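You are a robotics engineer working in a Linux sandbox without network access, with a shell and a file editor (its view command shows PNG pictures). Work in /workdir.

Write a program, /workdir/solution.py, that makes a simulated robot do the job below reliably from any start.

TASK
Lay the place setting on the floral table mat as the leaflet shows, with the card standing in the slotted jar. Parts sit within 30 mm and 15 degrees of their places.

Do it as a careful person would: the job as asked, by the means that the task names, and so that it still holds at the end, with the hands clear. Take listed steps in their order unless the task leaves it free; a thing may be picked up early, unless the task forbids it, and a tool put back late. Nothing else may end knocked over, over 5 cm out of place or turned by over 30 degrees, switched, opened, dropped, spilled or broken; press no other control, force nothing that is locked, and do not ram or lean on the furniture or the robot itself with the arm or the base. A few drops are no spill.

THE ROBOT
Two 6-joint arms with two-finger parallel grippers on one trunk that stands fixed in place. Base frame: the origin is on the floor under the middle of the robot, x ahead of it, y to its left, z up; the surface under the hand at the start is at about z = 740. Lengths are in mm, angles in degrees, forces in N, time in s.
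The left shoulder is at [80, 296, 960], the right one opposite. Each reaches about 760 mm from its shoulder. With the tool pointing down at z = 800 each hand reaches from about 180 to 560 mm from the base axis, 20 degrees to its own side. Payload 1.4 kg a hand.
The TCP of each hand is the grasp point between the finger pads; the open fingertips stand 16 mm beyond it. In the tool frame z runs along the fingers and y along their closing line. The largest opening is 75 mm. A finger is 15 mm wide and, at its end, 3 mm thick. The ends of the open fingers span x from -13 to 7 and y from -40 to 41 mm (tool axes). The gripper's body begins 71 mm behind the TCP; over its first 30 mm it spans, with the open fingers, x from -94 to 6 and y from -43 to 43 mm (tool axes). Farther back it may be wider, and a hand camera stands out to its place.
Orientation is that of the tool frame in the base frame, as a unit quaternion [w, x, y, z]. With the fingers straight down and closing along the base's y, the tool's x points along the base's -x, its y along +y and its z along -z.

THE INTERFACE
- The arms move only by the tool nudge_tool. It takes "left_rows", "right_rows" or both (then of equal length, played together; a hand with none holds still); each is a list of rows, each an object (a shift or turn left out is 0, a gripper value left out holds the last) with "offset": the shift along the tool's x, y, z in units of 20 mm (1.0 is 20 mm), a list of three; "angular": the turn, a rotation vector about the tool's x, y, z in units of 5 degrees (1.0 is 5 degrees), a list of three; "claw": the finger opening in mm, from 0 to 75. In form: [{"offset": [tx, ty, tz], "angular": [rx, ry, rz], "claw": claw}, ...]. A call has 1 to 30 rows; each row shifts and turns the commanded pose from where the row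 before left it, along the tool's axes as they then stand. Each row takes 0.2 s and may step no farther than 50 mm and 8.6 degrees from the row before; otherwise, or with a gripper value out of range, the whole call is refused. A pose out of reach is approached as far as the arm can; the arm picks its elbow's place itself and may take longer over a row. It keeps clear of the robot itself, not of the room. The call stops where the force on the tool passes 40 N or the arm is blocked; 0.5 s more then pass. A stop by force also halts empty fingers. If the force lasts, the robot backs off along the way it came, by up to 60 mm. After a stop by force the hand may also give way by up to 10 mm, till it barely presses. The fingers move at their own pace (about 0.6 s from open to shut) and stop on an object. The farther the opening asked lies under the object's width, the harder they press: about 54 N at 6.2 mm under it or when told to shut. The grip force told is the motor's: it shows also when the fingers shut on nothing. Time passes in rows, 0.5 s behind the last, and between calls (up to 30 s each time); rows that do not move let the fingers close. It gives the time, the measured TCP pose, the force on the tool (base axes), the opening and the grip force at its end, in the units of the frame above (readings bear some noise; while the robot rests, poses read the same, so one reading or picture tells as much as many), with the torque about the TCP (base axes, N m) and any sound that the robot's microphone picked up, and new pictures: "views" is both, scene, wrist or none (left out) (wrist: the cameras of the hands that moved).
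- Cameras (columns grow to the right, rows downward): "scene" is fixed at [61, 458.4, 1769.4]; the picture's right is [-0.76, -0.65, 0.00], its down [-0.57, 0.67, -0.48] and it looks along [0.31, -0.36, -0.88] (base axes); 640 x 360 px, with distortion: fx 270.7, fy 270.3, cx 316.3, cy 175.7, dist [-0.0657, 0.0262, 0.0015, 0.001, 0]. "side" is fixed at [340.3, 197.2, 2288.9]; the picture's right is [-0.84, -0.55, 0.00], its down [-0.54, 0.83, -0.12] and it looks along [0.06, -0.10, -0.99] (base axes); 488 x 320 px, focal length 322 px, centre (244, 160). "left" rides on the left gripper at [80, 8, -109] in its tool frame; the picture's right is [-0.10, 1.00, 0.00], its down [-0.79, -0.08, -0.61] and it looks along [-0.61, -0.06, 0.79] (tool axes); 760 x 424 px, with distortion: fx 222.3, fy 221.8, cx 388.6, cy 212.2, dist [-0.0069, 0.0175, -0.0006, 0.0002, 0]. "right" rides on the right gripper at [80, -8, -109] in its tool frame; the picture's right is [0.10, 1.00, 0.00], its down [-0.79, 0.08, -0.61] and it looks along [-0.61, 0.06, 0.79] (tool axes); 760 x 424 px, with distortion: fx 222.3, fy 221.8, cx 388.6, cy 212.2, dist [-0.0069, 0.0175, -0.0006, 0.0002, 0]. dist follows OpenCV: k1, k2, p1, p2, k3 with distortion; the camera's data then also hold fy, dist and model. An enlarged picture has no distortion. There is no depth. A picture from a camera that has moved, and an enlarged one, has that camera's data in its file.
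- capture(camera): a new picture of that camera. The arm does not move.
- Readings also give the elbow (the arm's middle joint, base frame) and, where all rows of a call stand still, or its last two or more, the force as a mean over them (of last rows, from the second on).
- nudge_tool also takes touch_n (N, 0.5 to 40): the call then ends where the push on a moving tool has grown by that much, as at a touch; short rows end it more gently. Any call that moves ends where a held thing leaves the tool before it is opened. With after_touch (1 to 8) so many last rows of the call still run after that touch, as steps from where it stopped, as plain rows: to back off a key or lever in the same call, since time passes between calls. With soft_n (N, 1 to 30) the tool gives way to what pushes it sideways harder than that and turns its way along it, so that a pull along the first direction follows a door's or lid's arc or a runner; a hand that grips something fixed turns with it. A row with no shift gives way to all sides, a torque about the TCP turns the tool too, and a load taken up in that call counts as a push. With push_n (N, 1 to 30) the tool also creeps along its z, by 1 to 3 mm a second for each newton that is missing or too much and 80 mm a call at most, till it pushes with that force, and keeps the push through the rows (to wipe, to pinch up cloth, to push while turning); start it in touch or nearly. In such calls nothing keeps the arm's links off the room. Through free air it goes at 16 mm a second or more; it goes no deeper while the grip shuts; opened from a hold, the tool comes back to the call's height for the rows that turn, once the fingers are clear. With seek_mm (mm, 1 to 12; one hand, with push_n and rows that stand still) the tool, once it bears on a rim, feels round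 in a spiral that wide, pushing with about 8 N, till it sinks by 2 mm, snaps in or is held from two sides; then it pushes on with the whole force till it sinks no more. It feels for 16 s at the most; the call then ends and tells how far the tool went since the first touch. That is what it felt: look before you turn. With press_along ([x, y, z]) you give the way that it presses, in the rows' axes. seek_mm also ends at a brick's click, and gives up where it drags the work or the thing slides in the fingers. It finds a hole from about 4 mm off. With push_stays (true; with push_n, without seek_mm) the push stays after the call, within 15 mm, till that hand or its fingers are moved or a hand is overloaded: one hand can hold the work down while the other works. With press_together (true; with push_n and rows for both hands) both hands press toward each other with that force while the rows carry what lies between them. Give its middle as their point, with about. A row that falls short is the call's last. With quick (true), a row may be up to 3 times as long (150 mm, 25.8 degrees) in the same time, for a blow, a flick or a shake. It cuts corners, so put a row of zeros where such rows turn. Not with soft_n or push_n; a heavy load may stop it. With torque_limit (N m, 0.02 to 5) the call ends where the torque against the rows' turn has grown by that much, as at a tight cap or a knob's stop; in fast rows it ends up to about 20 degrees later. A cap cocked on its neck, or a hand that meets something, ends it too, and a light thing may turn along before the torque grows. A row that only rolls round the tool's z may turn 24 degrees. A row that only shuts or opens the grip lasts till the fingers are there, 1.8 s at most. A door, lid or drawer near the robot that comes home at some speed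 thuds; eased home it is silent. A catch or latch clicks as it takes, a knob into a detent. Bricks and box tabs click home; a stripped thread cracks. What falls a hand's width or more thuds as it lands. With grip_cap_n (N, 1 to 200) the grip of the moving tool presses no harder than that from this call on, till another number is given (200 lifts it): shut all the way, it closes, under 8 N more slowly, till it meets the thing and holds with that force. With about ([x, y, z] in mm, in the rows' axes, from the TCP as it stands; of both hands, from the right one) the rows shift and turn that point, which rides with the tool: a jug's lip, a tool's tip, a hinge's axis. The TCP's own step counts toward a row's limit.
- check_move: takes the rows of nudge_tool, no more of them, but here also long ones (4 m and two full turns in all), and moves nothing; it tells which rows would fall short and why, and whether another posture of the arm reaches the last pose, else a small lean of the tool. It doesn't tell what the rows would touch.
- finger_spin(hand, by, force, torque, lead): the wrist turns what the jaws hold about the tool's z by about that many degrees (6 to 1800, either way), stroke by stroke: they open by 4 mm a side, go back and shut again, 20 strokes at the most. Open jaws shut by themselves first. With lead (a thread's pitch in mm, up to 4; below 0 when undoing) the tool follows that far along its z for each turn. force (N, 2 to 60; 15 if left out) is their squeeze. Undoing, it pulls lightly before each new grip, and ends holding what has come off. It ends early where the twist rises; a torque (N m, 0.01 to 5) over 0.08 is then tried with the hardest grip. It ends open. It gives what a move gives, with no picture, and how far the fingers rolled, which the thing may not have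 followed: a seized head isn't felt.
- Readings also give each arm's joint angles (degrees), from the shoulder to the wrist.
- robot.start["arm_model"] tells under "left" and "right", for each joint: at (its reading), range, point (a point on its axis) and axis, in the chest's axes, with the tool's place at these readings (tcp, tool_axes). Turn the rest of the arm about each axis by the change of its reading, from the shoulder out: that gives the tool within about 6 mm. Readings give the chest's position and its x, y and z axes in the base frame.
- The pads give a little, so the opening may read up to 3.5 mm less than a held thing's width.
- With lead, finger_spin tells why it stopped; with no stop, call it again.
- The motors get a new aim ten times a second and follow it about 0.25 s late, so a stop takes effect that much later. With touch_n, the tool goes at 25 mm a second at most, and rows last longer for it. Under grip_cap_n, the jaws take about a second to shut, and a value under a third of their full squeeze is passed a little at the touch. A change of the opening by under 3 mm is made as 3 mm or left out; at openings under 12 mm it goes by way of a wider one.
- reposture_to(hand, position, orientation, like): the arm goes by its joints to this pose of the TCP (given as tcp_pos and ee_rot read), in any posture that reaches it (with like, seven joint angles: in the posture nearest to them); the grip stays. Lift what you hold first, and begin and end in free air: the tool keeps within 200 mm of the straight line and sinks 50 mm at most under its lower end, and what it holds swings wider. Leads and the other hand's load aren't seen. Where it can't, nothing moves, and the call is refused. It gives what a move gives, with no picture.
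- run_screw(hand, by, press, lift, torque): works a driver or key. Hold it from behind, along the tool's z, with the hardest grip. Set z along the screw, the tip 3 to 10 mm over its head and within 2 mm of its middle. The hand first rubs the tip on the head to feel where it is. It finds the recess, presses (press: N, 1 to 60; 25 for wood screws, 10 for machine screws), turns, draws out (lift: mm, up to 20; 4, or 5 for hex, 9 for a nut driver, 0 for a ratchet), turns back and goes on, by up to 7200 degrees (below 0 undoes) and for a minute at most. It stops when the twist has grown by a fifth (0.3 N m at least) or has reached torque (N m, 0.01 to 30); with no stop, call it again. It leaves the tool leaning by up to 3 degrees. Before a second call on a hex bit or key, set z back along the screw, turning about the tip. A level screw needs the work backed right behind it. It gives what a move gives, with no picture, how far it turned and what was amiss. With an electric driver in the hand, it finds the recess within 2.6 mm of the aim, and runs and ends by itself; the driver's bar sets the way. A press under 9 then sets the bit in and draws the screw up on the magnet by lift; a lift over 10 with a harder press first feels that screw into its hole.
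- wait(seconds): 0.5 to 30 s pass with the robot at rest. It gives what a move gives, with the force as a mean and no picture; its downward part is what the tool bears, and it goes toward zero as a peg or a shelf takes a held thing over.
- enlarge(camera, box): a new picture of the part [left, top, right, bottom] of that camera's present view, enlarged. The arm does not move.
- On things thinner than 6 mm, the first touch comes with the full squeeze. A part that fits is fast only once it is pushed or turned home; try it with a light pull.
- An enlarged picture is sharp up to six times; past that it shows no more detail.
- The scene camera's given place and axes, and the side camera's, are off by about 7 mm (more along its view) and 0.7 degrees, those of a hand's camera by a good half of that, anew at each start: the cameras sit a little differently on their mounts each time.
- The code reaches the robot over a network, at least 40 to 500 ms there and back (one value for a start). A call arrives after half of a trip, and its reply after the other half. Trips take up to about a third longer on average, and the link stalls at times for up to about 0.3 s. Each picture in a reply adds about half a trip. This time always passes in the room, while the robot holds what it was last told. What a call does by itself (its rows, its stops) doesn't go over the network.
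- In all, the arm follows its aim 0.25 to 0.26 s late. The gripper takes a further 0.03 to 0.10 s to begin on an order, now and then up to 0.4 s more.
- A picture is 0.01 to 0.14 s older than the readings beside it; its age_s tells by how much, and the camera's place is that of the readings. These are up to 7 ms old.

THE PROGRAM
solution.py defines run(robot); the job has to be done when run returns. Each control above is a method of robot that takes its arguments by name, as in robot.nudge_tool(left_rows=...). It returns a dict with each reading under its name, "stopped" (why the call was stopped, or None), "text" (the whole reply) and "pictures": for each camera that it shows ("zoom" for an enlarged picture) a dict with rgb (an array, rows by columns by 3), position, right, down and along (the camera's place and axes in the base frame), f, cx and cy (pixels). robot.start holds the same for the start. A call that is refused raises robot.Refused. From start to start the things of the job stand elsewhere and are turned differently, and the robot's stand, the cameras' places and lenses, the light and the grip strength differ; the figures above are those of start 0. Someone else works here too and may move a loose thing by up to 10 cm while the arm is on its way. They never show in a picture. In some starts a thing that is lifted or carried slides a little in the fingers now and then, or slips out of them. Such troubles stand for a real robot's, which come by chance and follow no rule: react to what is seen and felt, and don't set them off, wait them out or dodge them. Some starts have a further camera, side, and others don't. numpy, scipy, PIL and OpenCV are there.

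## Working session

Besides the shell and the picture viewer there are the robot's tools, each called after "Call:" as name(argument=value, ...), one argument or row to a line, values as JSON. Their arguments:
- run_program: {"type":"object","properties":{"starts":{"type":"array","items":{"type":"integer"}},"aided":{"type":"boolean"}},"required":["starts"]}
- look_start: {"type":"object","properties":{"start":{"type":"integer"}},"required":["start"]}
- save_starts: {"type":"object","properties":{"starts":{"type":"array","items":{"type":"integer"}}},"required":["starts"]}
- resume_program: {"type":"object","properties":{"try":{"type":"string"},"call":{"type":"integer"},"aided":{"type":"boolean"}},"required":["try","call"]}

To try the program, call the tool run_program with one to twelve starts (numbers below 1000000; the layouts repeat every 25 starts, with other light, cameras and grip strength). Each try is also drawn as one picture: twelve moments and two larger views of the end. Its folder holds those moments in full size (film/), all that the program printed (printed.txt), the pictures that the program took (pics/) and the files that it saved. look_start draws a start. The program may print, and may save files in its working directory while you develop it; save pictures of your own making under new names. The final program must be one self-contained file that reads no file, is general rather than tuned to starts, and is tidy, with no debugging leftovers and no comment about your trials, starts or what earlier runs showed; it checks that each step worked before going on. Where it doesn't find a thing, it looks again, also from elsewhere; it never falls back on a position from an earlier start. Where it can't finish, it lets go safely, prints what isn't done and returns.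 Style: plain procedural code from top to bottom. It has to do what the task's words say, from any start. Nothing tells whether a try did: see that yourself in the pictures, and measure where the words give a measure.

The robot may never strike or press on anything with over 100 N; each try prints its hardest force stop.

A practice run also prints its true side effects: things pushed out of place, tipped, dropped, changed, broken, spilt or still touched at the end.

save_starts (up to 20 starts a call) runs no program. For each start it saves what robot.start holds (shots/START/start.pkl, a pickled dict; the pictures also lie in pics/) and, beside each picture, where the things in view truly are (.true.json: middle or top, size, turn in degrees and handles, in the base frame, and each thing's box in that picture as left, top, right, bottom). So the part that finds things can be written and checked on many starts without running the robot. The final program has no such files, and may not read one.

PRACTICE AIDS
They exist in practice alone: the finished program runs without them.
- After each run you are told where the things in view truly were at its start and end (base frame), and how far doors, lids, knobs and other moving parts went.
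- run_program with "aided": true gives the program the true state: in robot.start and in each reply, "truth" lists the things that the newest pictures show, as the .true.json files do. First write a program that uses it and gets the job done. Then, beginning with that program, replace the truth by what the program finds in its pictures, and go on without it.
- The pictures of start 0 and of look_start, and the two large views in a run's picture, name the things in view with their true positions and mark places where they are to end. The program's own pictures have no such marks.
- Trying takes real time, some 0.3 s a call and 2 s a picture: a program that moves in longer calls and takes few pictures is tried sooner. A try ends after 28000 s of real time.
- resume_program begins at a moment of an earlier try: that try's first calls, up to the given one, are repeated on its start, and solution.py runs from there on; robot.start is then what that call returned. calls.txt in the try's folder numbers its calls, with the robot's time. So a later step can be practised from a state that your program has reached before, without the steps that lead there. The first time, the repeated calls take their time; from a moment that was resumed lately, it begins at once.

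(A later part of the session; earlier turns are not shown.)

View /workdir/view/a.png

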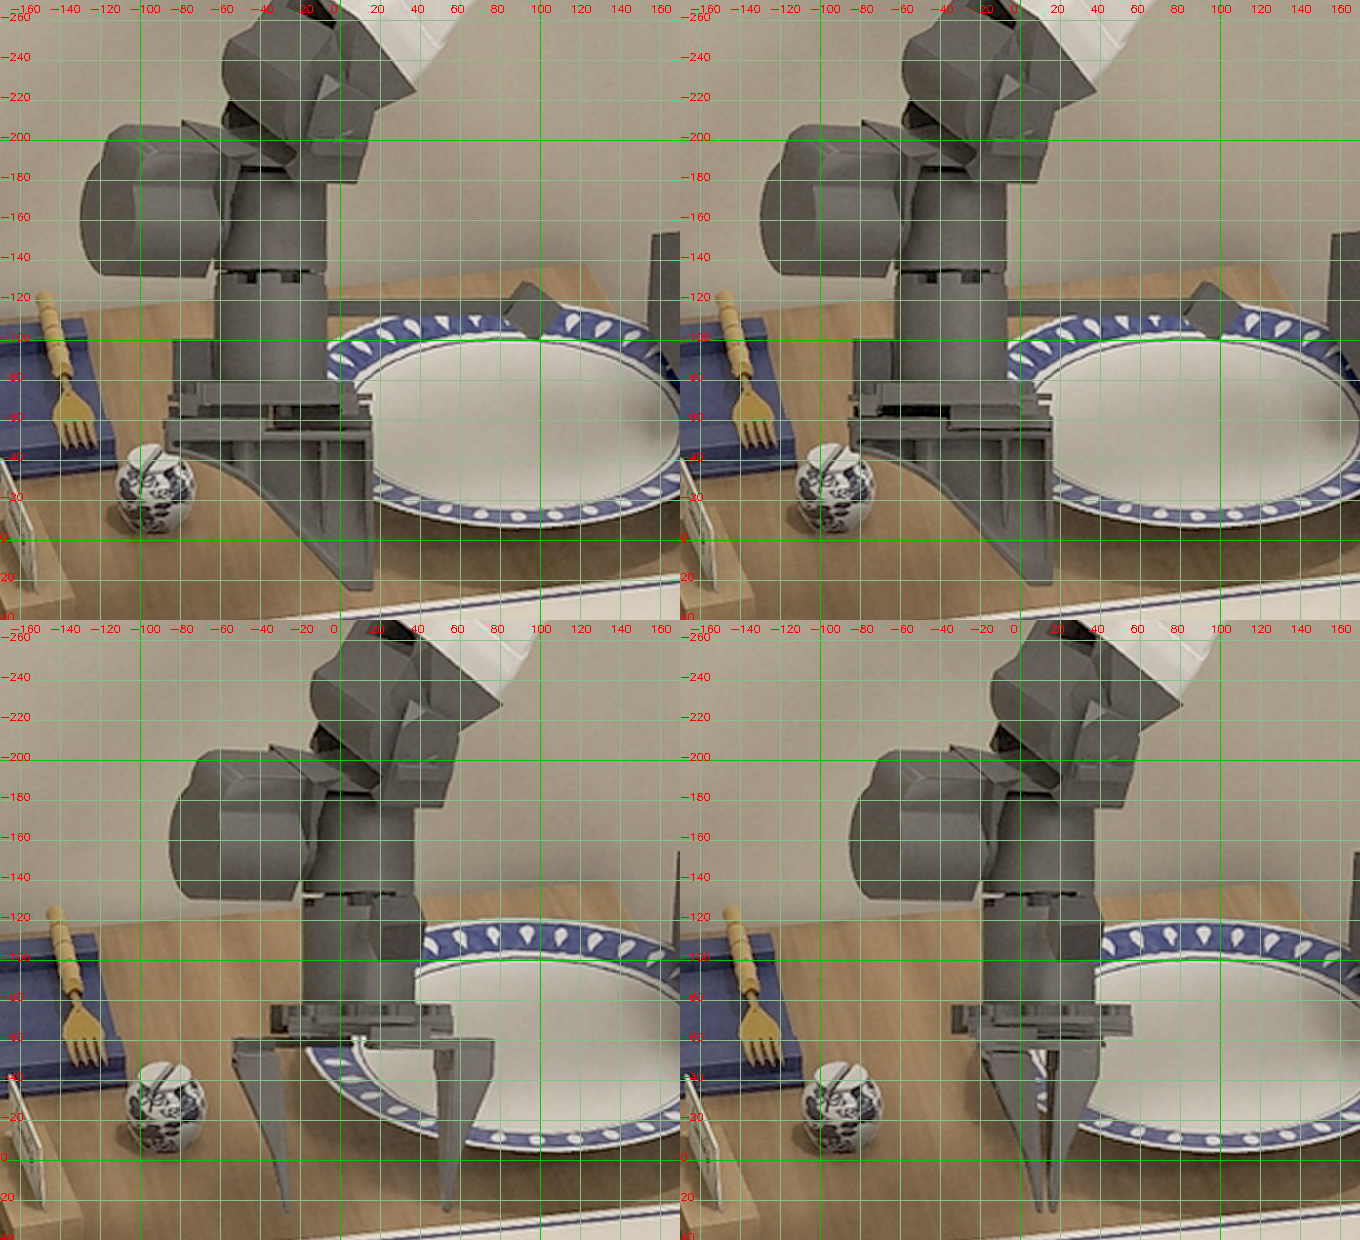

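```bash
cd /workdir; cat > tools/fit2.py <<'E'
import sys;sys.path.insert(0,'tools')
from lib0 import *
from scipy.optimize import least_squares
np.set_printoptions(suppress=True,linewidth=220,precision=2)
def turn(axis,deg):
    a=np.radians(np.asarray(deg,float));T=np.zeros(a.shape+(4,4));i,j=(axis+1)%3,(axis+2)%3
    T[...,axis,axis]=T[...,3,3]=1;T[...,i,i]=T[...,j,j]=np.cos(a);T[...,j,i]=np.sin(a);T[...,i,j]=-np.sin(a);return T
def shift(*p):
    T=np.eye(4);T[:3,3]=p;return T
def small(x):
    T=shift(*x[:3]);T[:3,:3]=Rot.from_rotvec(x[3:6],degrees=True).as_matrix();return T
LINKS=[(2,(20,0,0)),(1,(0,0,264)),(1,(-60,0,245)),(1,(0,0,74)),(0,(0,0,0)),(2,(44,0,166))]
def chain(q):
    T=np.eye(4);out=[]
    for i,(a,p) in enumerate(LINKS):
        T=T@turn(a,q[...,i])@shift(*p);out.append(T)
    return out
def conv(h,j):
    s=-1 if h=='left' else 1
    return np.array([s*j[0],j[1],j[3],j[4],s*(j[5]-90),s*j[6]])
def ik(T):
    C=T[...,:3,3]-44*T[...,:3,0]-166*T[...,:3,2]
    az=np.degrees(np.arctan2(C[...,1],C[...,0]));L=turn(2,-az)@T
    w6=-np.degrees(np.arcsin(np.clip(L[...,1,2],-1,1)));w7=np.degrees(np.arctan2(L[...,1,0],L[...,1,1]))
    pit=np.arctan2(L[...,0,2],L[...,2,2])%(2*np.pi)
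    r=np.hypot(C[...,0],C[...,1])-20-74*np.sin(pit);z=C[...,2]-74*np.cos(pit)
    a,b=264,np.hypot(60,245);bend=np.arccos(np.clip((r*r+z*z-a*a-b*b)/(2*a*b),-1,1))
    q2=np.degrees(np.arctan2(r,z)-np.arctan2(b*np.sin(bend),a+b*np.cos(bend)));q4=np.degrees(bend+np.arctan2(60,245))
    return np.stack([az,q2,q4,np.degrees(pit)-q2-q4,w6,w7],-1)
def grav(q):
    F=chain(q);P=[np.zeros(3)]+[f[...,:3,3] for f in F[:5]]
    coms=[P[1],(P[1]+P[2])/2,(P[2]+P[3])/2,(P[3]+P[4])/2,P[4],(F[5]@[-35,0,-100,1])[...,:3]]
    m=[0,1.2,1.0,.4,.4,.8]
    return np.stack([sum((F[j][...,:3,LINKS[j][0]]*np.cross(coms[k]-P[j],[0,0,-9.81e-3*m[k]])).sum(-1) for k in range(j,6)) for j in range(6)],-1)
if __name__=='__main__':
    E=[];Cm={'left':[],'right':[]}
    for s in range(25):
        d=pickle.load(open(f'shots/{s}/start.pkl','rb'))
        for h in('left','right'):
            m=d['arm_model'][h];q=conv(h,m['at']);T=shift(60,300 if h=='left' else -300,0)@chain(q)[-1]
            E.append(np.r_[T[:3,3]-m['tcp'],Rot.from_matrix(T[:3,:3]@np.array(m['tool_axes'])).as_rotvec(degrees=True),ik(chain(q)[-1])-q])
            c=d['pictures'][h];M=np.eye(4);M[:3]=np.c_[c['right'],c['down'],c['along'],c['position']-[0,0,960]]
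            Cm[h].append(np.linalg.inv(T)@M)
    print(np.mean(E,0),np.std(E,0))
    with np.printoptions(precision=4):
        for h in Cm:print(np.mean(Cm[h],0),np.std(Cm[h],0).max(0))
    print([ (d['pictures'][h]['f'],d['pictures'][h]['rgb'].shape) for d in [pickle.load(open(f'shots/{s}/start.pkl','rb')) for s in range(0,25,4)] for h in Cm])
    out=pickle.load(open('view/calib.pkl','rb'))
    for st,(s,L) in out.items():
      for h in Cm:
        B=shift(60,300 if h=='left' else -300,960);cam=np.mean(Cm[h],0)
        def M(p,R):
            T=shift(*p);T[:3,:3]=R;return T
        N=np.array([M(l[3],l[4]) for l in L if l[0]==h]);Tr=np.array([M(l[5],l[6]) for l in L if l[0]==h])
        q=ik(np.linalg.inv(B)@N@np.linalg.inv(cam));g=grav(q);dr=np.sign(np.diff(q,axis=0,prepend=q[:1]))
        def res(x,mask):
            x=x*mask
            T=B@small(x[18:24])@chain(q+x[:6]+x[6:12]*g+x[24:30]*np.tanh(g/.05)+x[30:36]*dr+x[36:42]*(q-q.mean(0))/100)[-1]@small(x[12:18])@cam
            e=np.c_[T[:,:3,3]-Tr[:,:3,3],4*Rot.from_matrix(T[:,:3,:3]@Tr[:,:3,:3].transpose(0,2,1)).as_rotvec(degrees=True)]
            return np.r_[e.ravel(),x*np.r_[[.1]*6,[.2]*6,[.2]*3,[2]*3,[.02]*3,[.2]*3,[.5]*18]]
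        for name,idx in [('base',range(24)),('bl',range(30)),('dir',range(36)),('scale',range(42))]:
            mask=np.zeros(42);mask[list(idx)]=1
            r=least_squares(res,np.zeros(42),args=(mask,),max_nfev=8)
            e=r.fun[:-42].reshape(-1,6);x=r.x
            if name in('bl','scale'):print(st,h,name,'rms',np.sqrt((e[:,:3]**2).sum(1).mean()).round(2),np.sqrt((e[:,3:]**2).sum(1).mean()/16).round(2),'off',x[:6],'g',x[7:12],'cam',x[12:18],'base',x[18:24],'bl',x[25:30],*(['\n    dir',x[30:36],'sc',x[36:]] if mask[36] else []))
E
python3 tools/fit2.py
```

```text
[-0.   0.   0.3  0.   0.   0.  -0.  -0.   0.  -0.   0.  -0. ] [0.03 0.04 0.03 0.   0.   0.   0.   0.   0.   0.   0.   0.  ]
[[  -0.0973   -0.787    -0.6092   80.161 ]
 [   0.9953   -0.0768   -0.0597    7.9294]
 [   0.0002   -0.6121    0.7907 -108.1382]
 [   0.        0.        0.        1.    ]] [0.001  0.0009 0.001  0.3344]
[[   0.0976   -0.787    -0.6092   79.9774]
 [   0.9952    0.0773    0.0595   -7.7783]
 [   0.0002   -0.6121    0.7908 -108.1678]
 [   0.        0.        0.        1.    ]] [0.0011 0.0009 0.001  0.5925]
[(222.3, (424, 760, 3)), (222.3, (424, 760, 3)), (222.3, (424, 760, 3)), (222.3, (424, 760, 3)), (222.3, (424, 760, 3)), (222.3, (424, 760, 3)), (222.3, (424, 760, 3)), (222.3, (424, 760, 3)), (222.3, (424, 760, 3)), (222.3, (424, 760, 3)), (222.3, (424, 760, 3)), (222.3, (424, 760, 3)), (222.3, (424, 760, 3)), (222.3, (424, 760, 3))]
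5 left bl rms 0.89 0.16 off [-0.18  0.19  0.19  0.01 -1.37 -1.41] g [ 0.04  0.06  0.26  0.22 -0.01] cam [-3.54 -0.91 -2.41  0.04 -0.12  0.  ] base [ 1.06 -2.36  0.47  0.16 -1.1  -0.04] bl [0.01 0.01 0.05 0.13 0.07]
5 left scale rms 0.67 0.12 off [-0.18  0.06  0.61 -0.22 -1.34 -1.42] g [ 0.08 -0.05  0.67  0.56  0.31] cam [-3.38 -1.08 -0.96  0.06 -0.11  0.  ] base [ 0.54 -1.54  2.08  0.16 -1.12 -0.05] bl [0.   0.02 0.08 0.14 0.16] 
    dir [-0.12 -0.    0.02  0.01 -0.04 -0.02] sc [0.64 0.04 0.79 1.13 0.5  0.11]
5 right bl rms 1.07 0.14 off [ 0.68 -0.12 -0.23  2.62  1.97 -4.4 ] g [0.05 0.06 0.33 0.52 0.54] cam [ 2.55 -1.25 -1.21 -0.22  0.23 -0.  ] base [10.99  3.5  -2.4  -0.22 -0.83  0.17] bl [-0.   -0.01  0.15  0.1   0.08]
5 right scale rms 0.99 0.11 off [ 0.7  -0.64  0.18  2.77  2.01 -4.36] g [ 0.11 -0.04  0.47 -0.11  0.04] cam [ 2.49 -1.19 -0.96 -0.22  0.21 -0.  ] base [11.4   3.39 -2.92 -0.23 -0.81  0.18] bl [-0.03  0.01  0.15  0.11  0.15] 
    dir [-0.08 -0.04 -0.03 -0.01 -0.01 -0.05] sc [ 0.38 -0.33  0.35  0.32 -0.46  0.  ]
2 left bl rms 1.0 0.19 off [0.04 0.39 0.56 0.25 0.49 0.25] g [ 0.04  0.02  0.18  0.93 -0.14] cam [-1.51 -1.96 -3.59  0.33 -0.2   0.02] base [ 4.46 -0.88  0.57  0.19 -1.24  0.01] bl [0.02 0.02 0.16 0.02 0.02]
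2 left scale rms 0.83 0.15 off [0.07 0.51 0.46 0.14 0.54 0.27] g [ 0.06 -0.01  0.48  1.29 -0.1 ] cam [-1.14 -2.04 -2.48  0.35 -0.19  0.02] base [ 3.54 -0.25  2.13  0.22 -1.25  0.02] bl [0.02 0.02 0.16 0.05 0.05] 
    dir [-0.11 -0.03 -0.03 -0.05 -0.02  0.  ] sc [ 0.24  0.21  0.84  1.21  0.43 -0.05]
2 right bl rms 1.03 0.17 off [ 0.15 -0.31  0.42  1.96  1.09 -0.42] g [0.04 0.03 0.11 0.27 0.66] cam [ 3.13 -1.41 -6.   -0.   -0.02  0.01] base [10.48  1.69 -2.48 -0.36 -0.85  0.04] bl [-0.01  0.02  0.18  0.14  0.05]
2 right scale rms 0.91 0.14 off [ 0.16 -0.53  0.35  2.14  1.19 -0.39] g [ 0.07  0.02  0.1  -0.82  0.45] cam [ 3.02 -1.43 -5.91 -0.   -0.07  0.01] base [10.52  1.55 -2.98 -0.37 -0.83  0.04] bl [-0.02  0.01  0.18  0.15  0.11] 
    dir [-0.11 -0.03 -0.    0.01 -0.02 -0.02] sc [ 0.35 -0.04  0.14 -0.08 -0.72  0.02]
7 left bl rms 1.02 0.2 off [-0.07  0.81  0.43 -2.14  0.21 -0.69] g [ 0.04  0.01  0.14  0.85 -0.34] cam [ 1.82  0.15 -2.25  0.21  0.19 -0.  ] base [-6.68 -0.22  1.89  0.2  -1.46 -0.02] bl [0.03 0.02 0.19 0.03 0.01]
7 left scale rms 0.81 0.15 off [-0.04  1.17 -0.07 -2.21  0.22 -0.66] g [ 0.03  0.05  0.38  0.58 -0.25] cam [ 2.07  0.09 -0.95  0.22  0.15 -0.  ] base [-7.92  0.61  3.77  0.24 -1.44 -0.01] bl [ 0.05 -0.    0.19  0.07  0.05] 
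    dir [-0.12 -0.03 -0.04 -0.05 -0.05 -0.01] sc [ 0.2   0.57  0.96  1.29  0.03 -0.03]
7 right bl rms 1.06 0.16 off [-0.08  0.02  0.1  -4.61 -0.57  0.81] g [0.05 0.07 0.17 0.75 0.16] cam [ 2.2  -5.32 -3.69  0.17 -0.29  0.04] base [-18.48  -2.16   1.93   0.    -1.22  -0.02] bl [0.   0.   0.1  0.08 0.13]
7 right scale rms 0.91 0.14 off [-0.06  0.21  0.32 -4.7  -0.49  0.85] g [ 0.02  0.04  0.33  0.33 -0.17] cam [ 2.08 -5.31 -4.16  0.17 -0.31  0.04] base [-18.31  -2.18   1.8    0.01  -1.2   -0.02] bl [0.01 0.01 0.08 0.08 0.14] 
    dir [-0.11 -0.02 -0.01  0.01 -0.02 -0.02] sc [ 0.2   0.21 -0.19 -0.   -0.28 -0.01]
```

```bash
cd /workdir; mkdir -p src; cat > src/10_base.py <<'E'
"""Lay the place setting on the floral mat in the order and at the places that the leaflet shows.

Lengths are in mm and angles in degrees. Poses are 4 x 4 matrices in the base frame, alone or stacked.
A thing's frame has its origin at the middle of its underside, with z up and x along its heading.
"""
from types import SimpleNamespace

import cv2
import numpy as np
from numpy.linalg import inv, norm
from scipy.ndimage import map_coordinates
from scipy.optimize import least_squares, minimize
from scipy.spatial.transform import Rotation

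HANDS = ("left", "right")
TABLE = 740.0
MAT_TOP = TABLE + 5
MAT_HALF = np.array([175.0, 230.0])
MAT_LINE = np.array([166.6, 221.0])

# The leaflet's steps: place of each part on the mat (away from the diner, to the left, up).
PLACES = {
    "big plate": (-20, 0, 0),
    "small plate": (-20, 0, 4),
    "bowl": (-20, 0, 8),
    "fork": (-48, 180, 0),
    "spoon": (-50, -180, 0),
    "glass": (120, -170, 0),
    "jar": (120, 170, 0),
    "card": (120, 170, 30),
}

S = SimpleNamespace()


class Unfinished(Exception):
    """A step could not be done."""


# ---------------------------------------------------------------- poses

def turn(axis, degrees):
    angle = np.radians(np.asarray(degrees, float))
    pose = np.zeros(angle.shape + (4, 4))
    i, j = (axis + 1) % 3, (axis + 2) % 3
    pose[..., axis, axis] = pose[..., 3, 3] = 1
    pose[..., i, i] = pose[..., j, j] = np.cos(angle)
    pose[..., j, i], pose[..., i, j] = np.sin(angle), -np.sin(angle)
    return pose


def shift(x, y, z):
    offset = np.stack(np.broadcast_arrays(x, y, z), -1)
    pose = np.tile(np.eye(4), offset.shape[:-1] + (1, 1))
    pose[..., :3, 3] = offset
    return pose


def standing(x, y, z, yaw=0.0):
    return shift(x, y, z) @ turn(2, yaw)


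def from_vector(vector):
    """The pose of a shift followed by a rotation vector."""
    pose = shift(*vector[:3])
    pose[:3, :3] = Rotation.from_rotvec(vector[3:6], degrees=True).as_matrix()
    return pose


def to_vector(pose):
    return np.r_[pose[:3, 3], Rotation.from_matrix(pose[:3, :3]).as_rotvec(degrees=True)]


def apply(pose, points):
    return np.asarray(points, float) @ np.swapaxes(pose[..., :3, :3], -1, -2) + pose[..., None, :3, 3]


def yaw_of(pose):
    return np.degrees(np.arctan2(pose[1, 0], pose[0, 0]))


def wrap(angle, period=360):
    return (angle + period / 2) % period - period / 2


def apart(a, b):
    """The level distance between two poses."""
    return norm(a[..., :2, 3] - b[..., :2, 3], axis=-1)


def grid(*axes):
    return np.stack(np.meshgrid(*axes, indexing="ij"), -1).reshape(-1, len(axes)).astype(float)


def ring(radius, z=0.0, count=36):
    angle = np.linspace(0, 2 * np.pi, count, endpoint=False)
    return np.c_[radius * np.cos(angle), radius * np.sin(angle), np.full(count, z)]


def between(a, b, step):
    """Poses on the straight way from a to b, at most step mm and step / 5 degrees apart."""
    rotation = to_vector(inv(a) @ b)[3:]
    count = int(np.ceil(max(norm(b[:3, 3] - a[:3, 3]) / step, 5 * norm(rotation) / step, 1)))
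    return np.array([shift(*(t * (b - a)[:3, 3])) @ a @ from_vector(np.r_[0, 0, 0, t * rotation])
                     for t in np.linspace(0, 1, count + 1)[1:]])


# ---------------------------------------------------------------- arm model

SIDE = {"left": 1, "right": -1}
LINKS = ((2, (20, 0, 0)), (1, (0, 0, 264)), (1, (-60, 0, 245)), (1, (0, 0, 74)), (0, (0, 0, 0)), (2, (44, 0, 166.3)))
JOINT_LOW = np.array([-125, -45, 27, -85, -85, -115])
JOINT_HIGH = np.array([125, 112, 152, 85, 85, 115])
FINGERS_DOWN = turn(1, 180)

# What the motors do not tell: joint offsets, pose of the arm's foot, pose of the camera on the hand, sag.
ERROR_MEAN = np.r_[np.zeros(10), -1.1, np.zeros(7), 0.04, 0.04, 0.2, 0.6]
ERROR_SPREAD = np.r_[0.6, 0.6, 0.6, 3, 2.5, 3, 12, 5, 3, 0.3, 0.4, 0.2, 3, 3, 4, 0.3, 0.3, 0.1, 0.02, 0.04, 0.2, 0.4]
BACKLASH = np.array([0, 0.01, 0.01, 0.15, 0.08, 0.08])


def foot(hand, error=None):
    pose = shift(60, 300 * SIDE[hand], 960)
    return pose if error is None else pose @ from_vector(error[6:12])


def chain(joints):
    """The frame at the end of each link, from the arm's foot."""
    frames = [np.eye(4)]
    for index, (axis, length) in enumerate(LINKS):
        frames.append(frames[-1] @ turn(axis, joints[..., index]) @ shift(*length))
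    return frames[1:]


def solve_joints(tool):
    """Joint angles for a tool pose given from the arm's foot. Out of reach the elbow comes out straight."""
    wrist = tool[..., :3, 3] - 44 * tool[..., :3, 0] - 166.3 * tool[..., :3, 2]
    swing = np.degrees(np.arctan2(wrist[..., 1], wrist[..., 0]))
    local = turn(2, -swing) @ tool
    pitch = np.arctan2(local[..., 0, 2], local[..., 2, 2]) % (2 * np.pi)
    out = np.hypot(wrist[..., 0], wrist[..., 1]) - 20 - 74 * np.sin(pitch)
    up = wrist[..., 2] - 74 * np.cos(pitch)
    upper, fore = 264, np.hypot(60, 245)
    bend = np.arccos(np.clip((out ** 2 + up ** 2 - upper ** 2 - fore ** 2) / (2 * upper * fore), -1, 1))
    shoulder = np.arctan2(out, up) - np.arctan2(fore * np.sin(bend), upper + fore * np.cos(bend))
    elbow = bend + np.arctan2(60, 245)
    lean = -np.arcsin(np.clip(local[..., 1, 2], -1, 1))
    roll = np.arctan2(local[..., 1, 0], local[..., 1, 1])
    return np.degrees(np.stack([np.radians(swing), shoulder, elbow, pitch - shoulder - elbow, lean, roll], -1))


def joint_error(joints, error):
    """True minus read joint angles: offset, sag under the arm's weight, and play."""
    frames = chain(joints)
    pivots = [np.zeros(3)] + [frame[..., :3, 3] for frame in frames[:5]]
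    masses = ((0, pivots[1]), (1.2, (pivots[1] + pivots[2]) / 2), (1.0, (pivots[2] + pivots[3]) / 2),
              (0.4, (pivots[3] + pivots[4]) / 2), (0.4, pivots[4]), (0.8, (frames[5] @ [-35, 0, -100, 1])[..., :3]))
    torque = np.zeros(joints.shape)
    for index in range(1, 6):
        lever = sum(mass * (centre - pivots[index]) for mass, centre in masses[index:])
        axis = frames[index][..., :3, LINKS[index][0]]
        torque[..., index] = 9.81e-3 * (axis[..., 1] * lever[..., 0] - axis[..., 0] * lever[..., 1])
    return error[:6] + np.r_[0, error[18:22], 0.2] * torque + BACKLASH * np.tanh(torque / 0.05)


def true_tool(hand, joints, error=None):
    """Where the tool really is at these read joint angles."""
    error = S.error[hand] if error is None else error
    return foot(hand, error) @ chain(joints + joint_error(joints, error))[-1]


def true_camera(hand, joints, error=None):
    error = S.error[hand] if error is None else error
    return true_tool(hand, joints, error) @ from_vector(error[12:18]) @ S.mount[hand]


def joints_for(hand, tool):
    """The read joint angles at which the tool really has this pose."""
    joints = solve_joints(inv(foot(hand, S.error[hand])) @ tool)
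    return joints - joint_error(joints, S.error[hand])


def joint_margin(joints):
    return np.minimum(joints - JOINT_LOW, JOINT_HIGH - joints).min(-1)


E
cat > src/20_room.py <<'E'
# ---------------------------------------------------------------- shapes and clearance

# Round things: a profile of (radius, height) and its half thickness.
PROFILES = {
    "big plate": (((0, 2), (88, 2), (133, 18)), 2),
    "small plate": (((0, 2), (62, 2), (103, 18)), 2),
    "big riser": (((0, 15), (52, 15)), 15),
    "small riser": (((0, 15), (42, 15)), 15),
    "bowl": (((0, 3), (26, 3), (47, 24), (58, 46), (64, 65)), 2.5),
    "glass": (((0, 2), (29, 2), (29, 98)), 2),
    "jar": (((0, 20), (0, 22)), 23),
}
# Other things: boxes from their low to their high corner.
BOXES = {
    "fork": (((-97, -6.5, 0), (30, 6.5, 13)), ((30, -13, 0), (98, 13, 10))),
    "spoon": (((-96, -6.5, 0), (32, 6.5, 13)), ((32, -20, 0), (97, 20, 12))),
    "card": (((-1, -40, 0), (1, 40, 55)),),
    "block": (((-20, -50, 0), (20, 50, 20)),),
    "rest": (((-50, -85, 0), (50, 85, 18)),),
    "mat": (((-175, -230, -5), (175, 230, 0)),),
    "trunk": (((-130, -420, 850), (125, 420, 920)), ((-130, -90, 0), (100, 90, 850))),
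    "walls": (((-900, 640, -900), (900, 999, 900)), ((495, -999, -900), (999, 999, 900))),
    "unseen": (((-400, -700, 0), (500, 700, 110)), ((205, -320, 0), (500, 320, 280))),
}
LEAFLET_LEAN = 27.0


def distance_to(name, local):
    """Distance to a thing from points in its own frame; negative inside."""
    if name in PROFILES:
        profile, thickness = PROFILES[name]
        radius, height = np.hypot(local[..., 0], local[..., 1]), local[..., 2]
        nearest = np.inf
        for (r0, z0), (r1, z1) in zip(profile, profile[1:]):
            t = np.clip(((radius - r0) * (r1 - r0) + (height - z0) * (z1 - z0)) / ((r1 - r0) ** 2 + (z1 - z0) ** 2), 0, 1)
            nearest = np.minimum(nearest, np.hypot(radius - r0 - t * (r1 - r0), height - z0 - t * (z1 - z0)))
        return nearest - thickness
    if name == "leaflet":
        face = turn(1, LEAFLET_LEAN)[:3, 0]
        beyond = [np.stack([-local @ face, np.abs(local[..., 1]) - 210, local[..., 2] - 265], -1)]
    else:
        beyond = [np.maximum(np.array(low) - local, local - np.array(high)) for low, high in BOXES[name]]
    return np.min([norm(np.maximum(b, 0), axis=-1) + np.minimum(b.max(-1), 0) for b in beyond], axis=0)


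def surface_points(name):
    """Points that outline a thing, in its own frame."""
    if name in PROFILES:
        profile, thickness = PROFILES[name]
        if name == "jar":
            return np.vstack([ring(15, 0, 8), ring(23, 21, 12), ring(15, 43, 8)])
        return np.vstack([ring(r + thickness, max(z - thickness, 0), 8 + int(r / 4)) for r, z in profile[1:]])
    return np.vstack([grid(*[np.linspace(a, b, 2 + int((b - a) / 20)) for a, b in zip(low, high)])
                      for low, high in BOXES[name]])


def finger_points(opening, side):
    outline = np.array([(7, 16), (-4, 16), (7, 6), (-12, 6), (7, -5), (-21, -5), (7, -17), (-29, -17), (7, -30),
                        (-40, -30), (7, -43), (-25, -43), (-58, -43), (7, -57), (-25, -57), (-60, -57), (-94, -52)])
    inner = np.full(len(outline), opening / 2)
    return np.vstack([np.c_[outline[:, 0], side * y, outline[:, 1]] for y in (inner, inner + 3 + 0.3 * (16 - outline[:, 1]))])


def hand_balls(opening):
    """The hand as balls (x, y, z, radius) in the tool frame; away from the fingertips they include a margin."""
    fingers = np.vstack([finger_points(opening, side) for side in (-1, 1)])
    rail = grid((-91, -60, -28, 3), (-42, -14, 14, 42), (-68, -84))
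    rest = [(-44, 0, -110, 34), (-44, 0, -140, 34), (-44, 0, -170, 36), (-82, 0, -98, 16),
            (10, 0, -124, 14), (35, 0, -124, 14), (60, 0, -124, 14), (87, 0, -117, 22)]
    return np.vstack([np.c_[fingers, np.clip(-fingers[:, 2] / 30, 0, 2)], np.c_[rail, np.full(len(rail), 5)], rest])


def arm_balls(hand, joints, opening):
    """Centres and radii of balls round the hand, the wrist and the forearm."""
    error = S.error[hand]
    frames = [foot(hand, error) @ frame for frame in chain(joints + joint_error(joints, error))]
    balls = hand_balls(opening)
    elbow, wrist = frames[1][..., None, :3, 3], frames[2][..., None, :3, 3]
    forearm = elbow + np.array([0, 0.3, 0.55, 0.8, 1])[:, None] * (wrist - elbow)
    centres = [apply(frames[5], balls[:, :3]), apply(frames[3], [(-58, 0, 0), (35, 0, -35)]), forearm]
    return np.concatenate(centres, -2), np.r_[balls[:, 3], 50, 34, 55, 50, 45, 45, 48]


def room_distance(points, ignore=()):
    """Distance from points to the table and to everything known to stand on it or round it."""
    nearest = points[..., 2] - TABLE
    for name, pose in S.things.items():
        if name not in ignore:
            nearest = np.minimum(nearest, distance_to(name, (points - pose[:3, 3]) @ pose[:3, :3]))
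    return nearest


def clearance(hand, joints, opening, ignore=()):
    """How far the arm stays from the room and from the other arm."""
    centres, radii = arm_balls(hand, joints, opening)
    nearest = (room_distance(centres, ignore) - radii).min(-1)
    other = HANDS[hand == "left"]
    others, sizes = arm_balls(other, S.aim[other], 0)
    big, large = radii > 20, sizes > 20
    gaps = norm(centres[..., big, None, :] - others[large], axis=-1) - radii[big, None] - sizes[large]
    return np.minimum(nearest, gaps.min((-1, -2)) - 70)


E
cat > src/30_motion.py <<'E'
# ---------------------------------------------------------------- moving

def parked(hand):
    return np.array([25.0 * SIDE[hand], -12, 108, 72, 0, 0])


def read_joints(hand):
    """The joint angles that belong to the last read tool pose."""
    w, x, y, z = S.reading[hand + "_ee_rot"]
    tool = shift(*S.reading[hand + "_tcp_pos"])
    tool[:3, :3] = Rotation.from_quat([x, y, z, w]).as_matrix()
    return solve_joints(inv(foot(hand)) @ tool)


def tool_now(hand):
    return true_tool(hand, read_joints(hand))


def opening_now(hand):
    return max(S.reading[hand + "_opening"], 0.0)


def row_between(a, b):
    step = to_vector(inv(a) @ b)
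    return {"offset": (step[:3] / 20).tolist(), "angular": (step[3:] / 5).tolist()}


def send(hand, rows, **options):
    """Play rows on one hand. False if the arm was stopped or fell short."""
    for first in range(0, len(rows), 30):
        S.reading = S.robot.nudge_tool(**{hand + "_rows": rows[first:first + 30]}, **options)
        if S.reading["stopped"] or "out of reach" in S.reading["text"]:
            S.aim[hand] = read_joints(hand)
            return False
    return True


def follow(hand, joints, opening=None, **options):
    """Go through these joint angles, a row for each, or more where a step is too long for one."""
    poses = [chain(S.aim[hand])[-1]]
    for pose in chain(joints)[-1]:
        poses.extend(between(poses[-1], pose, 42))
    rows = [row_between(a, b) for a, b in zip(poses, poses[1:])]
    if opening is not None:
        rows[0]["claw"] = float(opening)
    S.aim[hand] = joints[-1]
    return send(hand, rows, **options)


def settle(hand, tolerance=1.5, tries=3):
    """Take up what the soft joints leave between the aim and the tool. Returns what is left."""
    for attempt in range(tries + 1):
        now, wanted = chain(read_joints(hand))[-1], chain(S.aim[hand])[-1]
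        miss = to_vector(inv(now) @ wanted)
        left = norm(miss[:3])
        if attempt == tries or (left < tolerance and norm(miss[3:]) < 0.8) or left > 60:
            return left
        poses = [now, *between(now, now @ from_vector(0.85 * miss), 10)]
        if not send(hand, [row_between(a, b) for a, b in zip(poses, poses[1:])] + [{}]):
            return left


def glide(hand, tool, step=12, opening=None, **options):
    """Move the tool straight to a true pose."""
    poses = between(true_tool(hand, S.aim[hand]), tool, step)
    return follow(hand, joints_for(hand, poses), opening, **options)


def set_fingers(hand, opening, **options):
    send(hand, [{"claw": float(opening)}], **options)
    return opening_now(hand)


def joint_line(*corners):
    """Joint angles along straight pieces through the corners, in steps that fit one row."""
    pieces = []
    for a, b in zip(corners, corners[1:]):
        poses = chain(np.linspace(a, b, 9))[-1]
        steps = np.array([to_vector(step) for step in inv(poses[:-1]) @ poses[1:]])
        count = 8 * max(norm(steps[:, :3], axis=1).max() / 38, norm(steps[:, 3:], axis=1).max() / 7.6)
        pieces.append(np.linspace(a, b, int(count) + 2)[1:])
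    return np.vstack(pieces)


def raised(hand, joints, height):
    """Joint angles with the tool higher up and, where that is out of reach, nearer."""
    tool = true_tool(hand, joints)
    inward = foot(hand)[:2, 3] - tool[:2, 3]
    for back in (0, 30, 70):
        higher = joints_for(hand, shift(*(back * inward / norm(inward)), height) @ tool)
        if joint_margin(higher) > 0:
            return higher
    return np.clip(higher, JOINT_LOW, JOINT_HIGH)


def find_way(hand, start, goal, opening):
    """A clear way for the empty hand, or None."""
    middle = np.array([(start[0] + goal[0]) / 2, 5, 90, 65, 0, 0])
    needed = min(12, clearance(hand, np.array([start, goal]), opening).min() - 1)
    routes = [[]] + [[raised(hand, start, a), raised(hand, goal, b)]
                     for a, b in ((0, 50), (50, 0), (50, 50), (0, 120), (120, 0), (120, 120))]
    routes += [[raised(hand, start, a), middle, raised(hand, goal, a)] for a in (0, 50, 120)]
    for route in routes:
        way = joint_line(start, *route, goal)
        checked = np.vstack([way, (way + np.vstack([start, way[:-1]])) / 2])
        if clearance(hand, checked, opening).min() >= needed:
            return way
    return None


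def travel(hand, goal, opening=None):
    """Take the empty hand to these joint angles, with the other hand out of the way."""
    other = HANDS[hand == "left"]
    if S.working == other:
        park(other)
    S.working = hand
    widest = max(opening_now(hand), opening or 0)
    way = find_way(hand, S.aim[hand], goal, widest)
    return way is not None and follow(hand, way, opening)


def park(hand):
    S.working = None
    for _ in range(3):
        if np.abs(S.aim[hand] - parked(hand)).max() < 1 or travel(hand, parked(hand)):
            break
        follow(hand, joint_line(S.aim[hand], raised(hand, S.aim[hand], 40)))
    S.working = None


E
cat > src/40_camera.py <<'E'
# ---------------------------------------------------------------- cameras

def given_pose(picture):
    pose = shift(*picture["position"])
    pose[:3, :3] = Rotation.from_matrix(np.c_[picture["right"], picture["down"], picture["along"]]).as_matrix()
    return pose


def to_pixels(lens, local):
    """Pixel coordinates of points given in the camera's frame."""
    depth = np.maximum(local[..., 2], 1.0)
    x, y = np.clip(local[..., 0] / depth, -3, 3), np.clip(local[..., 1] / depth, -3, 3)
    k1, k2, p1, p2, k3 = lens.get("dist", np.zeros(5))
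    r2 = x * x + y * y
    gain = 1 + r2 * (k1 + r2 * (k2 + r2 * k3))
    u = x * gain + 2 * p1 * x * y + p2 * (r2 + 2 * x * x)
    v = y * gain + 2 * p2 * x * y + p1 * (r2 + 2 * y * y)
    return np.stack([lens["cx"] + lens["f"] * u, lens["cy"] + lens.get("fy", lens["f"]) * v], -1)


def project(view, points):
    return to_pixels(view.lens, (points - view.pose[:3, 3]) @ view.pose[:3, :3])


def free_mask(hand, lens, opening):
    """Which pixels the hand's own fingers and body leave free."""
    mask = np.ones(lens["rgb"].shape[:2], np.uint8)
    mount = inv(from_vector(S.error[hand][12:18]) @ S.mount[hand])
    fingers = [finger_points(opening, side) for side in (-1, 1)]
    parts = [finger[finger[:, 0] > -45] for finger in fingers] + [finger[finger[:, 2] < -35] for finger in fingers]
    for part in parts + [grid((-94, 8), (-46, 46), (-62, -87)), grid((-73, -15), (-29, 29), (-87, -125))]:
        padded = (part[:, None] + grid(*[(-1.5, 1.5)] * 3)).reshape(-1, 3)
        cv2.fillConvexPoly(mask, cv2.convexHull(to_pixels(lens, apply(mount, padded)).astype(np.int32)), 0)
    return mask


def in_mask(mask, pixels):
    u, v = np.rint(pixels[..., 0]).astype(int), np.rint(pixels[..., 1]).astype(int)
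    inside = (u > 1) & (v > 1) & (u < mask.shape[1] - 2) & (v < mask.shape[0] - 2)
    return inside & (mask[np.where(inside, v, 0), np.where(inside, u, 0)] > 0)


def take_view(hand, points=None):
    """A picture from the hand's camera, enlarged round the points if there are any."""
    if points is None:
        lens = S.robot.capture(camera=hand)["pictures"][hand]
    else:
        size = np.array(S.lens[hand]["rgb"].shape[1::-1])
        pixels = np.clip(to_pixels(S.lens[hand], apply(inv(true_camera(hand, read_joints(hand))), points)), 0, size)
        half = size * np.clip((np.ptp(pixels, axis=0) / size).max(), 1 / 6, 1) / 2
        centre = np.clip((pixels.min(0) + pixels.max(0)) / 2, half, size - half)
        box = np.r_[centre - half, centre + half].round().astype(int).tolist()
        lens = S.robot.enlarge(camera=hand, box=box)["pictures"]["zoom"]
    joints = solve_joints(inv(foot(hand)) @ given_pose(lens) @ inv(S.mount[hand]))
    return SimpleNamespace(hand=hand, lens=lens, rgb=lens["rgb"].astype(np.float32), joints=joints,
                           pose=true_camera(hand, joints), free=free_mask(hand, lens, opening_now(hand)))


def sample(image, pixels):
    """Values of an image at pixel coordinates of shape (rows, columns, 2)."""
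    return cv2.remap(image, pixels.astype(np.float32), None, cv2.INTER_LINEAR, borderMode=cv2.BORDER_REPLICATE)


def posture_library(hand):
    """A spread of postures from which to pick the ones to look from."""
    random = np.random.default_rng(0)
    joints = random.uniform([-85, -25, 30, 0, -60, -112], [85, 75, 135, 0, 60, 112], (60000, 6))
    joints[:, 3] = random.uniform(105, 195, len(joints)) - joints[:, 1] - joints[:, 2]
    joints = joints[joint_margin(joints) > 0]
    tool = (foot(hand) @ chain(joints)[-1])[:, :3, 3]
    return joints[(tool[:, 2] > TABLE + 70) & (tool[:, 0] > 170) & (tool[:, 1] * SIDE[hand] > -200)]


def seen_share(hand, cameras, points):
    """For each camera pose, the share of the points that are in its picture and not behind the hand."""
    pixels = to_pixels(S.lens[hand], apply(inv(cameras), points))
    mask = cv2.erode(free_mask(hand, S.lens[hand], opening_now(hand)), np.ones((15, 15)), borderValue=0)
    mask[:, :70] = mask[:, -70:] = 0
    return in_mask(mask, pixels).mean(-1)


def go_to_cheapest(hand, cost, margin=20):
    """Travel to the cheapest posture of the library that is clear and can be reached."""
    order = np.argsort(cost)[:300]
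    postures = S.library[hand][order[np.isfinite(cost[order])]]
    for joints in postures[clearance(hand, postures, opening_now(hand)) > margin][:4]:
        if travel(hand, joints):
            return True
    return False


# ---------------------------------------------------------------- calibration on the mat

def mat_border(half):
    """Points along a rectangle in the mat's frame, and their outward normals."""
    points, normals = [], []
    for axis in (0, 1):
        for sign in (-1, 1):
            for t in np.linspace(-0.94, 0.94, 24):
                points.append(np.r_[np.roll([sign, t], axis) * half, 0])
                normals.append(np.r_[np.roll([sign, 0], axis), 0])
    return np.array(points), np.array(normals, float)


def paleness(view):
    """High on white and blue, low on wood and on dark things."""
    return np.log(view.rgb[..., 2] + 30)


def locate_mat(view):
    """Coarse search for the mat together with the wrist's offsets, by the mat's pale edge."""
    step = 5.0
    xs, ys = np.arange(60, 760, step), np.arange(-520, 520, step)
    floor = grid(xs, ys, [MAT_TOP]).reshape(len(xs), len(ys), 3)
    kernel = np.zeros(2 * (MAT_HALF / step).astype(int) + 9, np.float32)
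    kernel[:], kernel[4:-4, 4:-4], kernel[8:-8, 8:-8] = -1, 1, 0
    pale = cv2.GaussianBlur(paleness(view), (0, 0), 1.5)
    level = np.percentile(pale[view.free > 0], 90) - 0.35
    best = -np.inf
    for offsets in grid(*[(-6, -3, 0, 3, 6)] * 3):
        error = S.error[view.hand] + np.r_[0, 0, 0, offsets, np.zeros(16)]
        view.pose = true_camera(view.hand, view.joints, error)
        pixels = project(view, floor)
        top = np.clip(sample(pale, pixels) - level, -0.15, 0.15) * in_mask(view.free, pixels)
        score = cv2.filter2D(top.astype(np.float32), -1, kernel, borderType=cv2.BORDER_CONSTANT)
        if score.max() > best:
            best, found = score.max(), (error, floor.reshape(-1, 3)[score.argmax()])
    return found


def find_mat_line(view, mat, window):
    """Rays through the mat's blue border line, and the indices of the border points that they belong to."""
    points, normals = mat_border(MAT_LINE)
    steps = np.arange(-window - 15, window + 15.1, 0.25)
    pixels = project(view, apply(mat, points[:, None] + normals[:, None] * steps[:, None]))
    red, pale = sample(np.log(view.rgb[..., 0] + 30), pixels), sample(paleness(view), pixels)
    line = np.minimum(red[:, 40:-80], red[:, 80:-40]) - red[:, 60:-60]
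    line = np.minimum(line, 0.5) * (pale[:, 36:-84] - pale[:, 120:] > 0.15) * in_mask(view.free, pixels[:, 120:])
    line *= in_mask(view.free, pixels[:, 36:-84])
    near = np.abs(np.arange(line.shape[1]) - line.argmax(1)[:, None]) <= 14
    weight = np.clip(line - line.max(1, keepdims=True) / 2, 0, None) * near
    found = np.flatnonzero(line.max(1) > 0.06)
    offsets = (weight[found] @ steps[60:-60]) / weight[found].sum(1)
    rays = apply(inv(view.pose) @ mat, points[found] + normals[found] * offsets[:, None])
    return rays / norm(rays, axis=1, keepdims=True), found


def line_misses(camera, mat, rays, found):
    """By how much each ray passes the border line, in mm at a standard range."""
    points, normals = mat_border_line
    local = inv(mat) @ camera
    planes = np.cross(points[found] - local[:3, 3], np.cross(normals[found], [0, 0, 1]))
    return 300 * ((rays @ local[:3, :3].T) * planes).sum(1) / norm(planes, axis=1)


def fit_arms(views):
    """Fit both arms' errors and the mat's pose to the border line in all views."""
    size = len(ERROR_MEAN)

    def residuals(x):
        mat = standing(x[-3], x[-2], MAT_TOP, x[-1])
        parts = [x[-1:] / 3]
        for index, hand in enumerate(HANDS):
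            error = x[index * size:][:size]
            parts.append((error - ERROR_MEAN) / ERROR_SPREAD)
            own = [view for view in views if view.hand == hand]
            if own:
                cameras = true_camera(hand, np.array([view.joints for view in own]), error)
                for view, camera in zip(own, cameras):
                    miss = line_misses(camera, mat, *view.line)
                    parts.append(0.4 * miss / (1 + (miss / softness) ** 2) ** 0.35)
        return np.concatenate(parts)

    mat = S.things["mat"]
    x = np.r_[S.error["left"], S.error["right"], mat[:2, 3], yaw_of(mat)]
    for softness in (6.0, 2.0):
        x = least_squares(residuals, x, x_scale=np.r_[ERROR_SPREAD, ERROR_SPREAD, 10, 10, 1], max_nfev=4).x
    S.error = {"left": x[:size], "right": x[size:2 * size]}
    S.things["mat"] = standing(x[-3], x[-2], MAT_TOP, x[-1])
    for view in views:
        view.pose = true_camera(view.hand, view.joints)


def add_calibration_view(view, views):
    """Refit with one more view. False, with nothing changed, if the border line was not found in it."""
    before = dict(S.error), S.things["mat"]
    if not any(old.hand == view.hand for old in views):
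        S.error[view.hand], centre = locate_mat(view)
        if views:
            S.error[view.hand][6:8] += (S.things["mat"][:3, 3] - centre)[:2]
        else:
            S.things["mat"] = shift(*centre)
    view.pose = true_camera(view.hand, view.joints)
    for window in (22, 6):
        view.line = find_mat_line(view, S.things["mat"], window)
        fit_arms(views + [view])
    if (np.abs(line_misses(view.pose, S.things["mat"], *view.line)) < 2.5).sum() < 35:
        S.error, S.things["mat"] = before
        return False
    views.append(view)
    return True


def calibrate(hand, views):
    """Look at the mat from postures that differ as much as they can, and fit the arm's errors."""
    used, good = [], 0
    postures = S.library[hand]
    while good < 8:
        if len(used) >= 14:
            raise Unfinished(f"the {hand} camera does not find the mat")
        cameras = true_camera(hand, postures)
        share = seen_share(hand, cameras, apply(S.things["mat"], mat_border(MAT_HALF * (1.05 if good else 1.25))[0][::3]))
        distance = norm(cameras[:, :3, 3] - S.things["mat"][:3, 3], axis=1)
        steepness = (cameras[:, 2, 3] - MAT_TOP) / distance
        novelty = np.min([norm((postures - old) * [1.5, 1, 1, 1.2, 1.2, 0.6], axis=1) for old in used] or [0], axis=0)
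        cost = -250 * np.minimum(share, 0.8 if good else 1) - 100 * np.minimum(steepness, 0.85 if good else 1)
        cost -= np.minimum(novelty, 30 + 25 * good)
        if not go_to_cheapest(hand, cost):
            raise Unfinished(f"the {hand} arm cannot get a view of the mat")
        used.append(S.aim[hand])
        good += add_calibration_view(take_view(hand), views)


mat_border_line = mat_border(MAT_LINE)


E
cat > src/85_start.py <<'E'
def start_up(robot):
    S.robot, S.reading, S.working = robot, robot.start, None
    S.error = {hand: ERROR_MEAN.copy() for hand in HANDS}
    S.aim = {hand: read_joints(hand) for hand in HANDS}
    S.lens = {hand: robot.start["pictures"][hand] for hand in HANDS}
    S.mount = {hand: inv(foot(hand) @ chain(S.aim[hand])[-1]) @ given_pose(S.lens[hand]) for hand in HANDS}
    S.library = {hand: posture_library(hand) for hand in HANDS}
    S.things = {"trunk": np.eye(4), "mat": shift(390, 0, MAT_TOP), "unseen": shift(350, 0, TABLE)}
    for hand in HANDS:
        park(hand)
    views = []
    for hand in HANDS:
        calibrate(hand, views)
    S.things["walls"] = S.things["unseen"] = shift(0, 0, TABLE - MAT_TOP) @ S.things["mat"]
    return views


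E
cat > tools/devhook.py <<'E'
# ================================================================ development harness
import pickle, time, traceback
np.set_printoptions(suppress=True, linewidth=200, precision=1)
_LOG = open("log.txt", "w")
def log(*a): print(*a, file=_LOG, flush=True)
TRUE_NAMES = {"blue-rimmed plate": "big plate", "small lattice plate": "small plate", "blue floral bowl": "bowl", "bamboo fork": "fork",
    "bamboo spoon": "spoon", "green glass": "glass", "slotted jar": "jar", "green-edged card": "card", "floral table mat": "mat",
    "card block": "block", "cutlery rest": "rest", "place setting leaflet": "leaflet"}
TRUTH = {}
VIEWS = []
def note_truth(r):
    for t in r.get("truth", []) or []:
        n = TRUE_NAMES.get(t["name"]) or (("big riser" if t["size"][0] > 120 else "small riser") if t["name"] == "plate riser" else t["name"])
        TRUTH[n] = t
def truth_pose(n, t=None):
    t = t or TRUTH[n]; c = t["centre"]
    if n == "mat": return standing(c[0], c[1], MAT_TOP, t["yaw"] + 90)
    P = standing(c[0], c[1], c[2] - t["size"][2] / 2, t["yaw"] + 90)
    if n == "leaflet": P = P @ shift(-96.5, 0, 0)
    if n in ("fork", "spoon") and t["tilt"]:
        P = standing(c[0], c[1], c[2], t["yaw"] + 90) @ turn(1, -t["tilt"]) @ shift(0, 0, -6.5)
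    return P
def gauge(): return S.things["mat"] @ inv(truth_pose("mat"))
def truth_here(n): return gauge() @ truth_pose(n)
class Spy:
    def __init__(s, robot): s.r = robot; s.start = robot.start; s.Refused = robot.Refused; s.n = 0; note_truth(robot.start)
    def __getattr__(s, name):
        def call(**k):
            r = getattr(s.r, name)(**k); s.n += 1; note_truth(r)
            if name == "nudge_tool":
                h = "left" if "left_rows" in k else "right"
                extra = [l for l in r["text"].split("\n") if not l.startswith(("clock", "left_", "right_", "chest", "left joints", "right joints"))]
                old = S.reading; S.reading = r; q = read_joints(h); S.reading = old
                T = true_tool(h, q); miss = T[:3, 3] - true_tool(h, S.aim[h])[:3, 3]
                log(f"#{s.n} t{r['clock']:.0f} {h[0]} n{len(k[h + '_rows'])}", T[:3, 3], "miss", miss, "q", q.round(0), "F", r[h + "_force"], "op", r[h + "_opening"], r[h + "_grip_force"],
                    {a: b for a, b in k.items() if "rows" not in a} or "", r["stopped"] or "", extra or "")
            elif name != "check_move": log(f"#{s.n} {name}", k)
            return r
        return call
_take_view = take_view
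def take_view(*a, **k):
    v = _take_view(*a, **k); v.call = S.robot.n
    VIEWS.append(dict(view=v, truth=dict(TRUTH), things=dict(S.things), call=S.robot.n, tag=getattr(S, "tag", None)))
    return v
def dump():
    out = []
    for d in VIEWS:
        v = d["view"]
        lens = {k: x for k, x in v.lens.items() if k != "rgb"}
        out.append(dict(d, view=dict(hand=v.hand, lens=lens, joints=v.joints, pose=true_camera(v.hand, v.joints), shape=v.free.shape, free=np.packbits(v.free))))
    pickle.dump(dict(views=out, error=S.error, mount=S.mount, things=S.things, truth=TRUTH), open("views.pkl", "wb"))
E
cat > build.sh <<'E'
#!/bin/bash
# build.sh [dev main]: join the sources into solution.py, optionally with the development harness
cat src/*.py > solution.py
if [ -n "$1" ]; then cat tools/devhook.py "$@" >> solution.py; fi
python3 -c "import ast;ast.parse(open('solution.py').read())"
E
chmod +x build.sh
cat > tools/main_cal.py <<'E'
def run(robot):
    t=time.process_time()
    views = start_up(Spy(robot))
    for h in HANDS: log(h, S.error[h].round(2))
    log(to_vector(S.things["mat"]), TRUTH["mat"]["centre"], time.process_time()-t)
    for v in views:
        m = np.abs(line_misses(v.pose, S.things["mat"], *v.line)); log(v.hand, len(m), (m<2.5).sum(), np.median(m).round(2))
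    dump()
E
./build.sh tools/main_cal.py
```

```text
(no output)
```

Call:
run_program(
  starts=[5],
  aided=true,
)

```text
start 5: the program ran to its end; ended at 154 s after 40 calls; force stops 0; side effects: none; picture: runs/010_start5/film.png
truly, at the start (base frame, mm): blue-rimmed plate middle [328.0, 353.0, 780.0], turned -96.0 degrees; small lattice plate middle [257.0, -419.0, 780.0], turned -65.0 degrees; blue floral bowl middle [513.0, -355.0, 774.0], turned 161.0 degrees; bamboo fork middle [518.0, 399.0, 764.0], turned 180.0 degrees; bamboo spoon middle [655.0, 314.0, 746.0], turned 170.0 degrees; green glass middle [692.0, -477.0, 790.0], turned 62.0 degrees; slotted jar middle [527.0, 229.0, 761.0], turned -111.0 degrees; green-edged card middle [607.0, 208.0, 774.0], turned -75.0 degrees; plate riser middle [328.0, 353.0, 755.0], turned -96.0 degrees; cutlery rest middle [545.0, 396.0, 749.0], turned -90.0 degrees; floral table mat middle [366.0, -50.0, 742.0], turned -90.0 degrees; card block middle [607.0, 208.0, 750.0], turned -75.0 degrees; place setting leaflet middle [721.0, -89.0, 873.0], turned -89.0 degrees
truly, at the end (base frame, mm): blue-rimmed plate middle [328.0, 353.0, 780.0], turned -96.0 degrees; small lattice plate middle [257.0, -419.0, 780.0], turned -65.0 degrees; blue floral bowl middle [513.0, -355.0, 774.0], turned 161.0 degrees; bamboo fork middle [518.0, 399.0, 764.0], turned 180.0 degrees; bamboo spoon middle [655.0, 314.0, 746.0], turned 170.0 degrees; green glass middle [692.0, -477.0, 790.0], turned 62.0 degrees; slotted jar middle [527.0, 229.0, 761.0], turned -111.0 degrees; green-edged card middle [607.0, 208.0, 774.0], turned -75.0 degrees; place setting leaflet middle [721.0, -89.0, 873.0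], turned -89.0 degrees; floral table mat middle [366.0, -50.0, 742.0], turned -90.0 degrees; card block middle [607.0, 208.0, 750.0], turned -75.0 degrees; cutlery rest middle [545.0, 396.0, 749.0], turned -90.0 degrees
```

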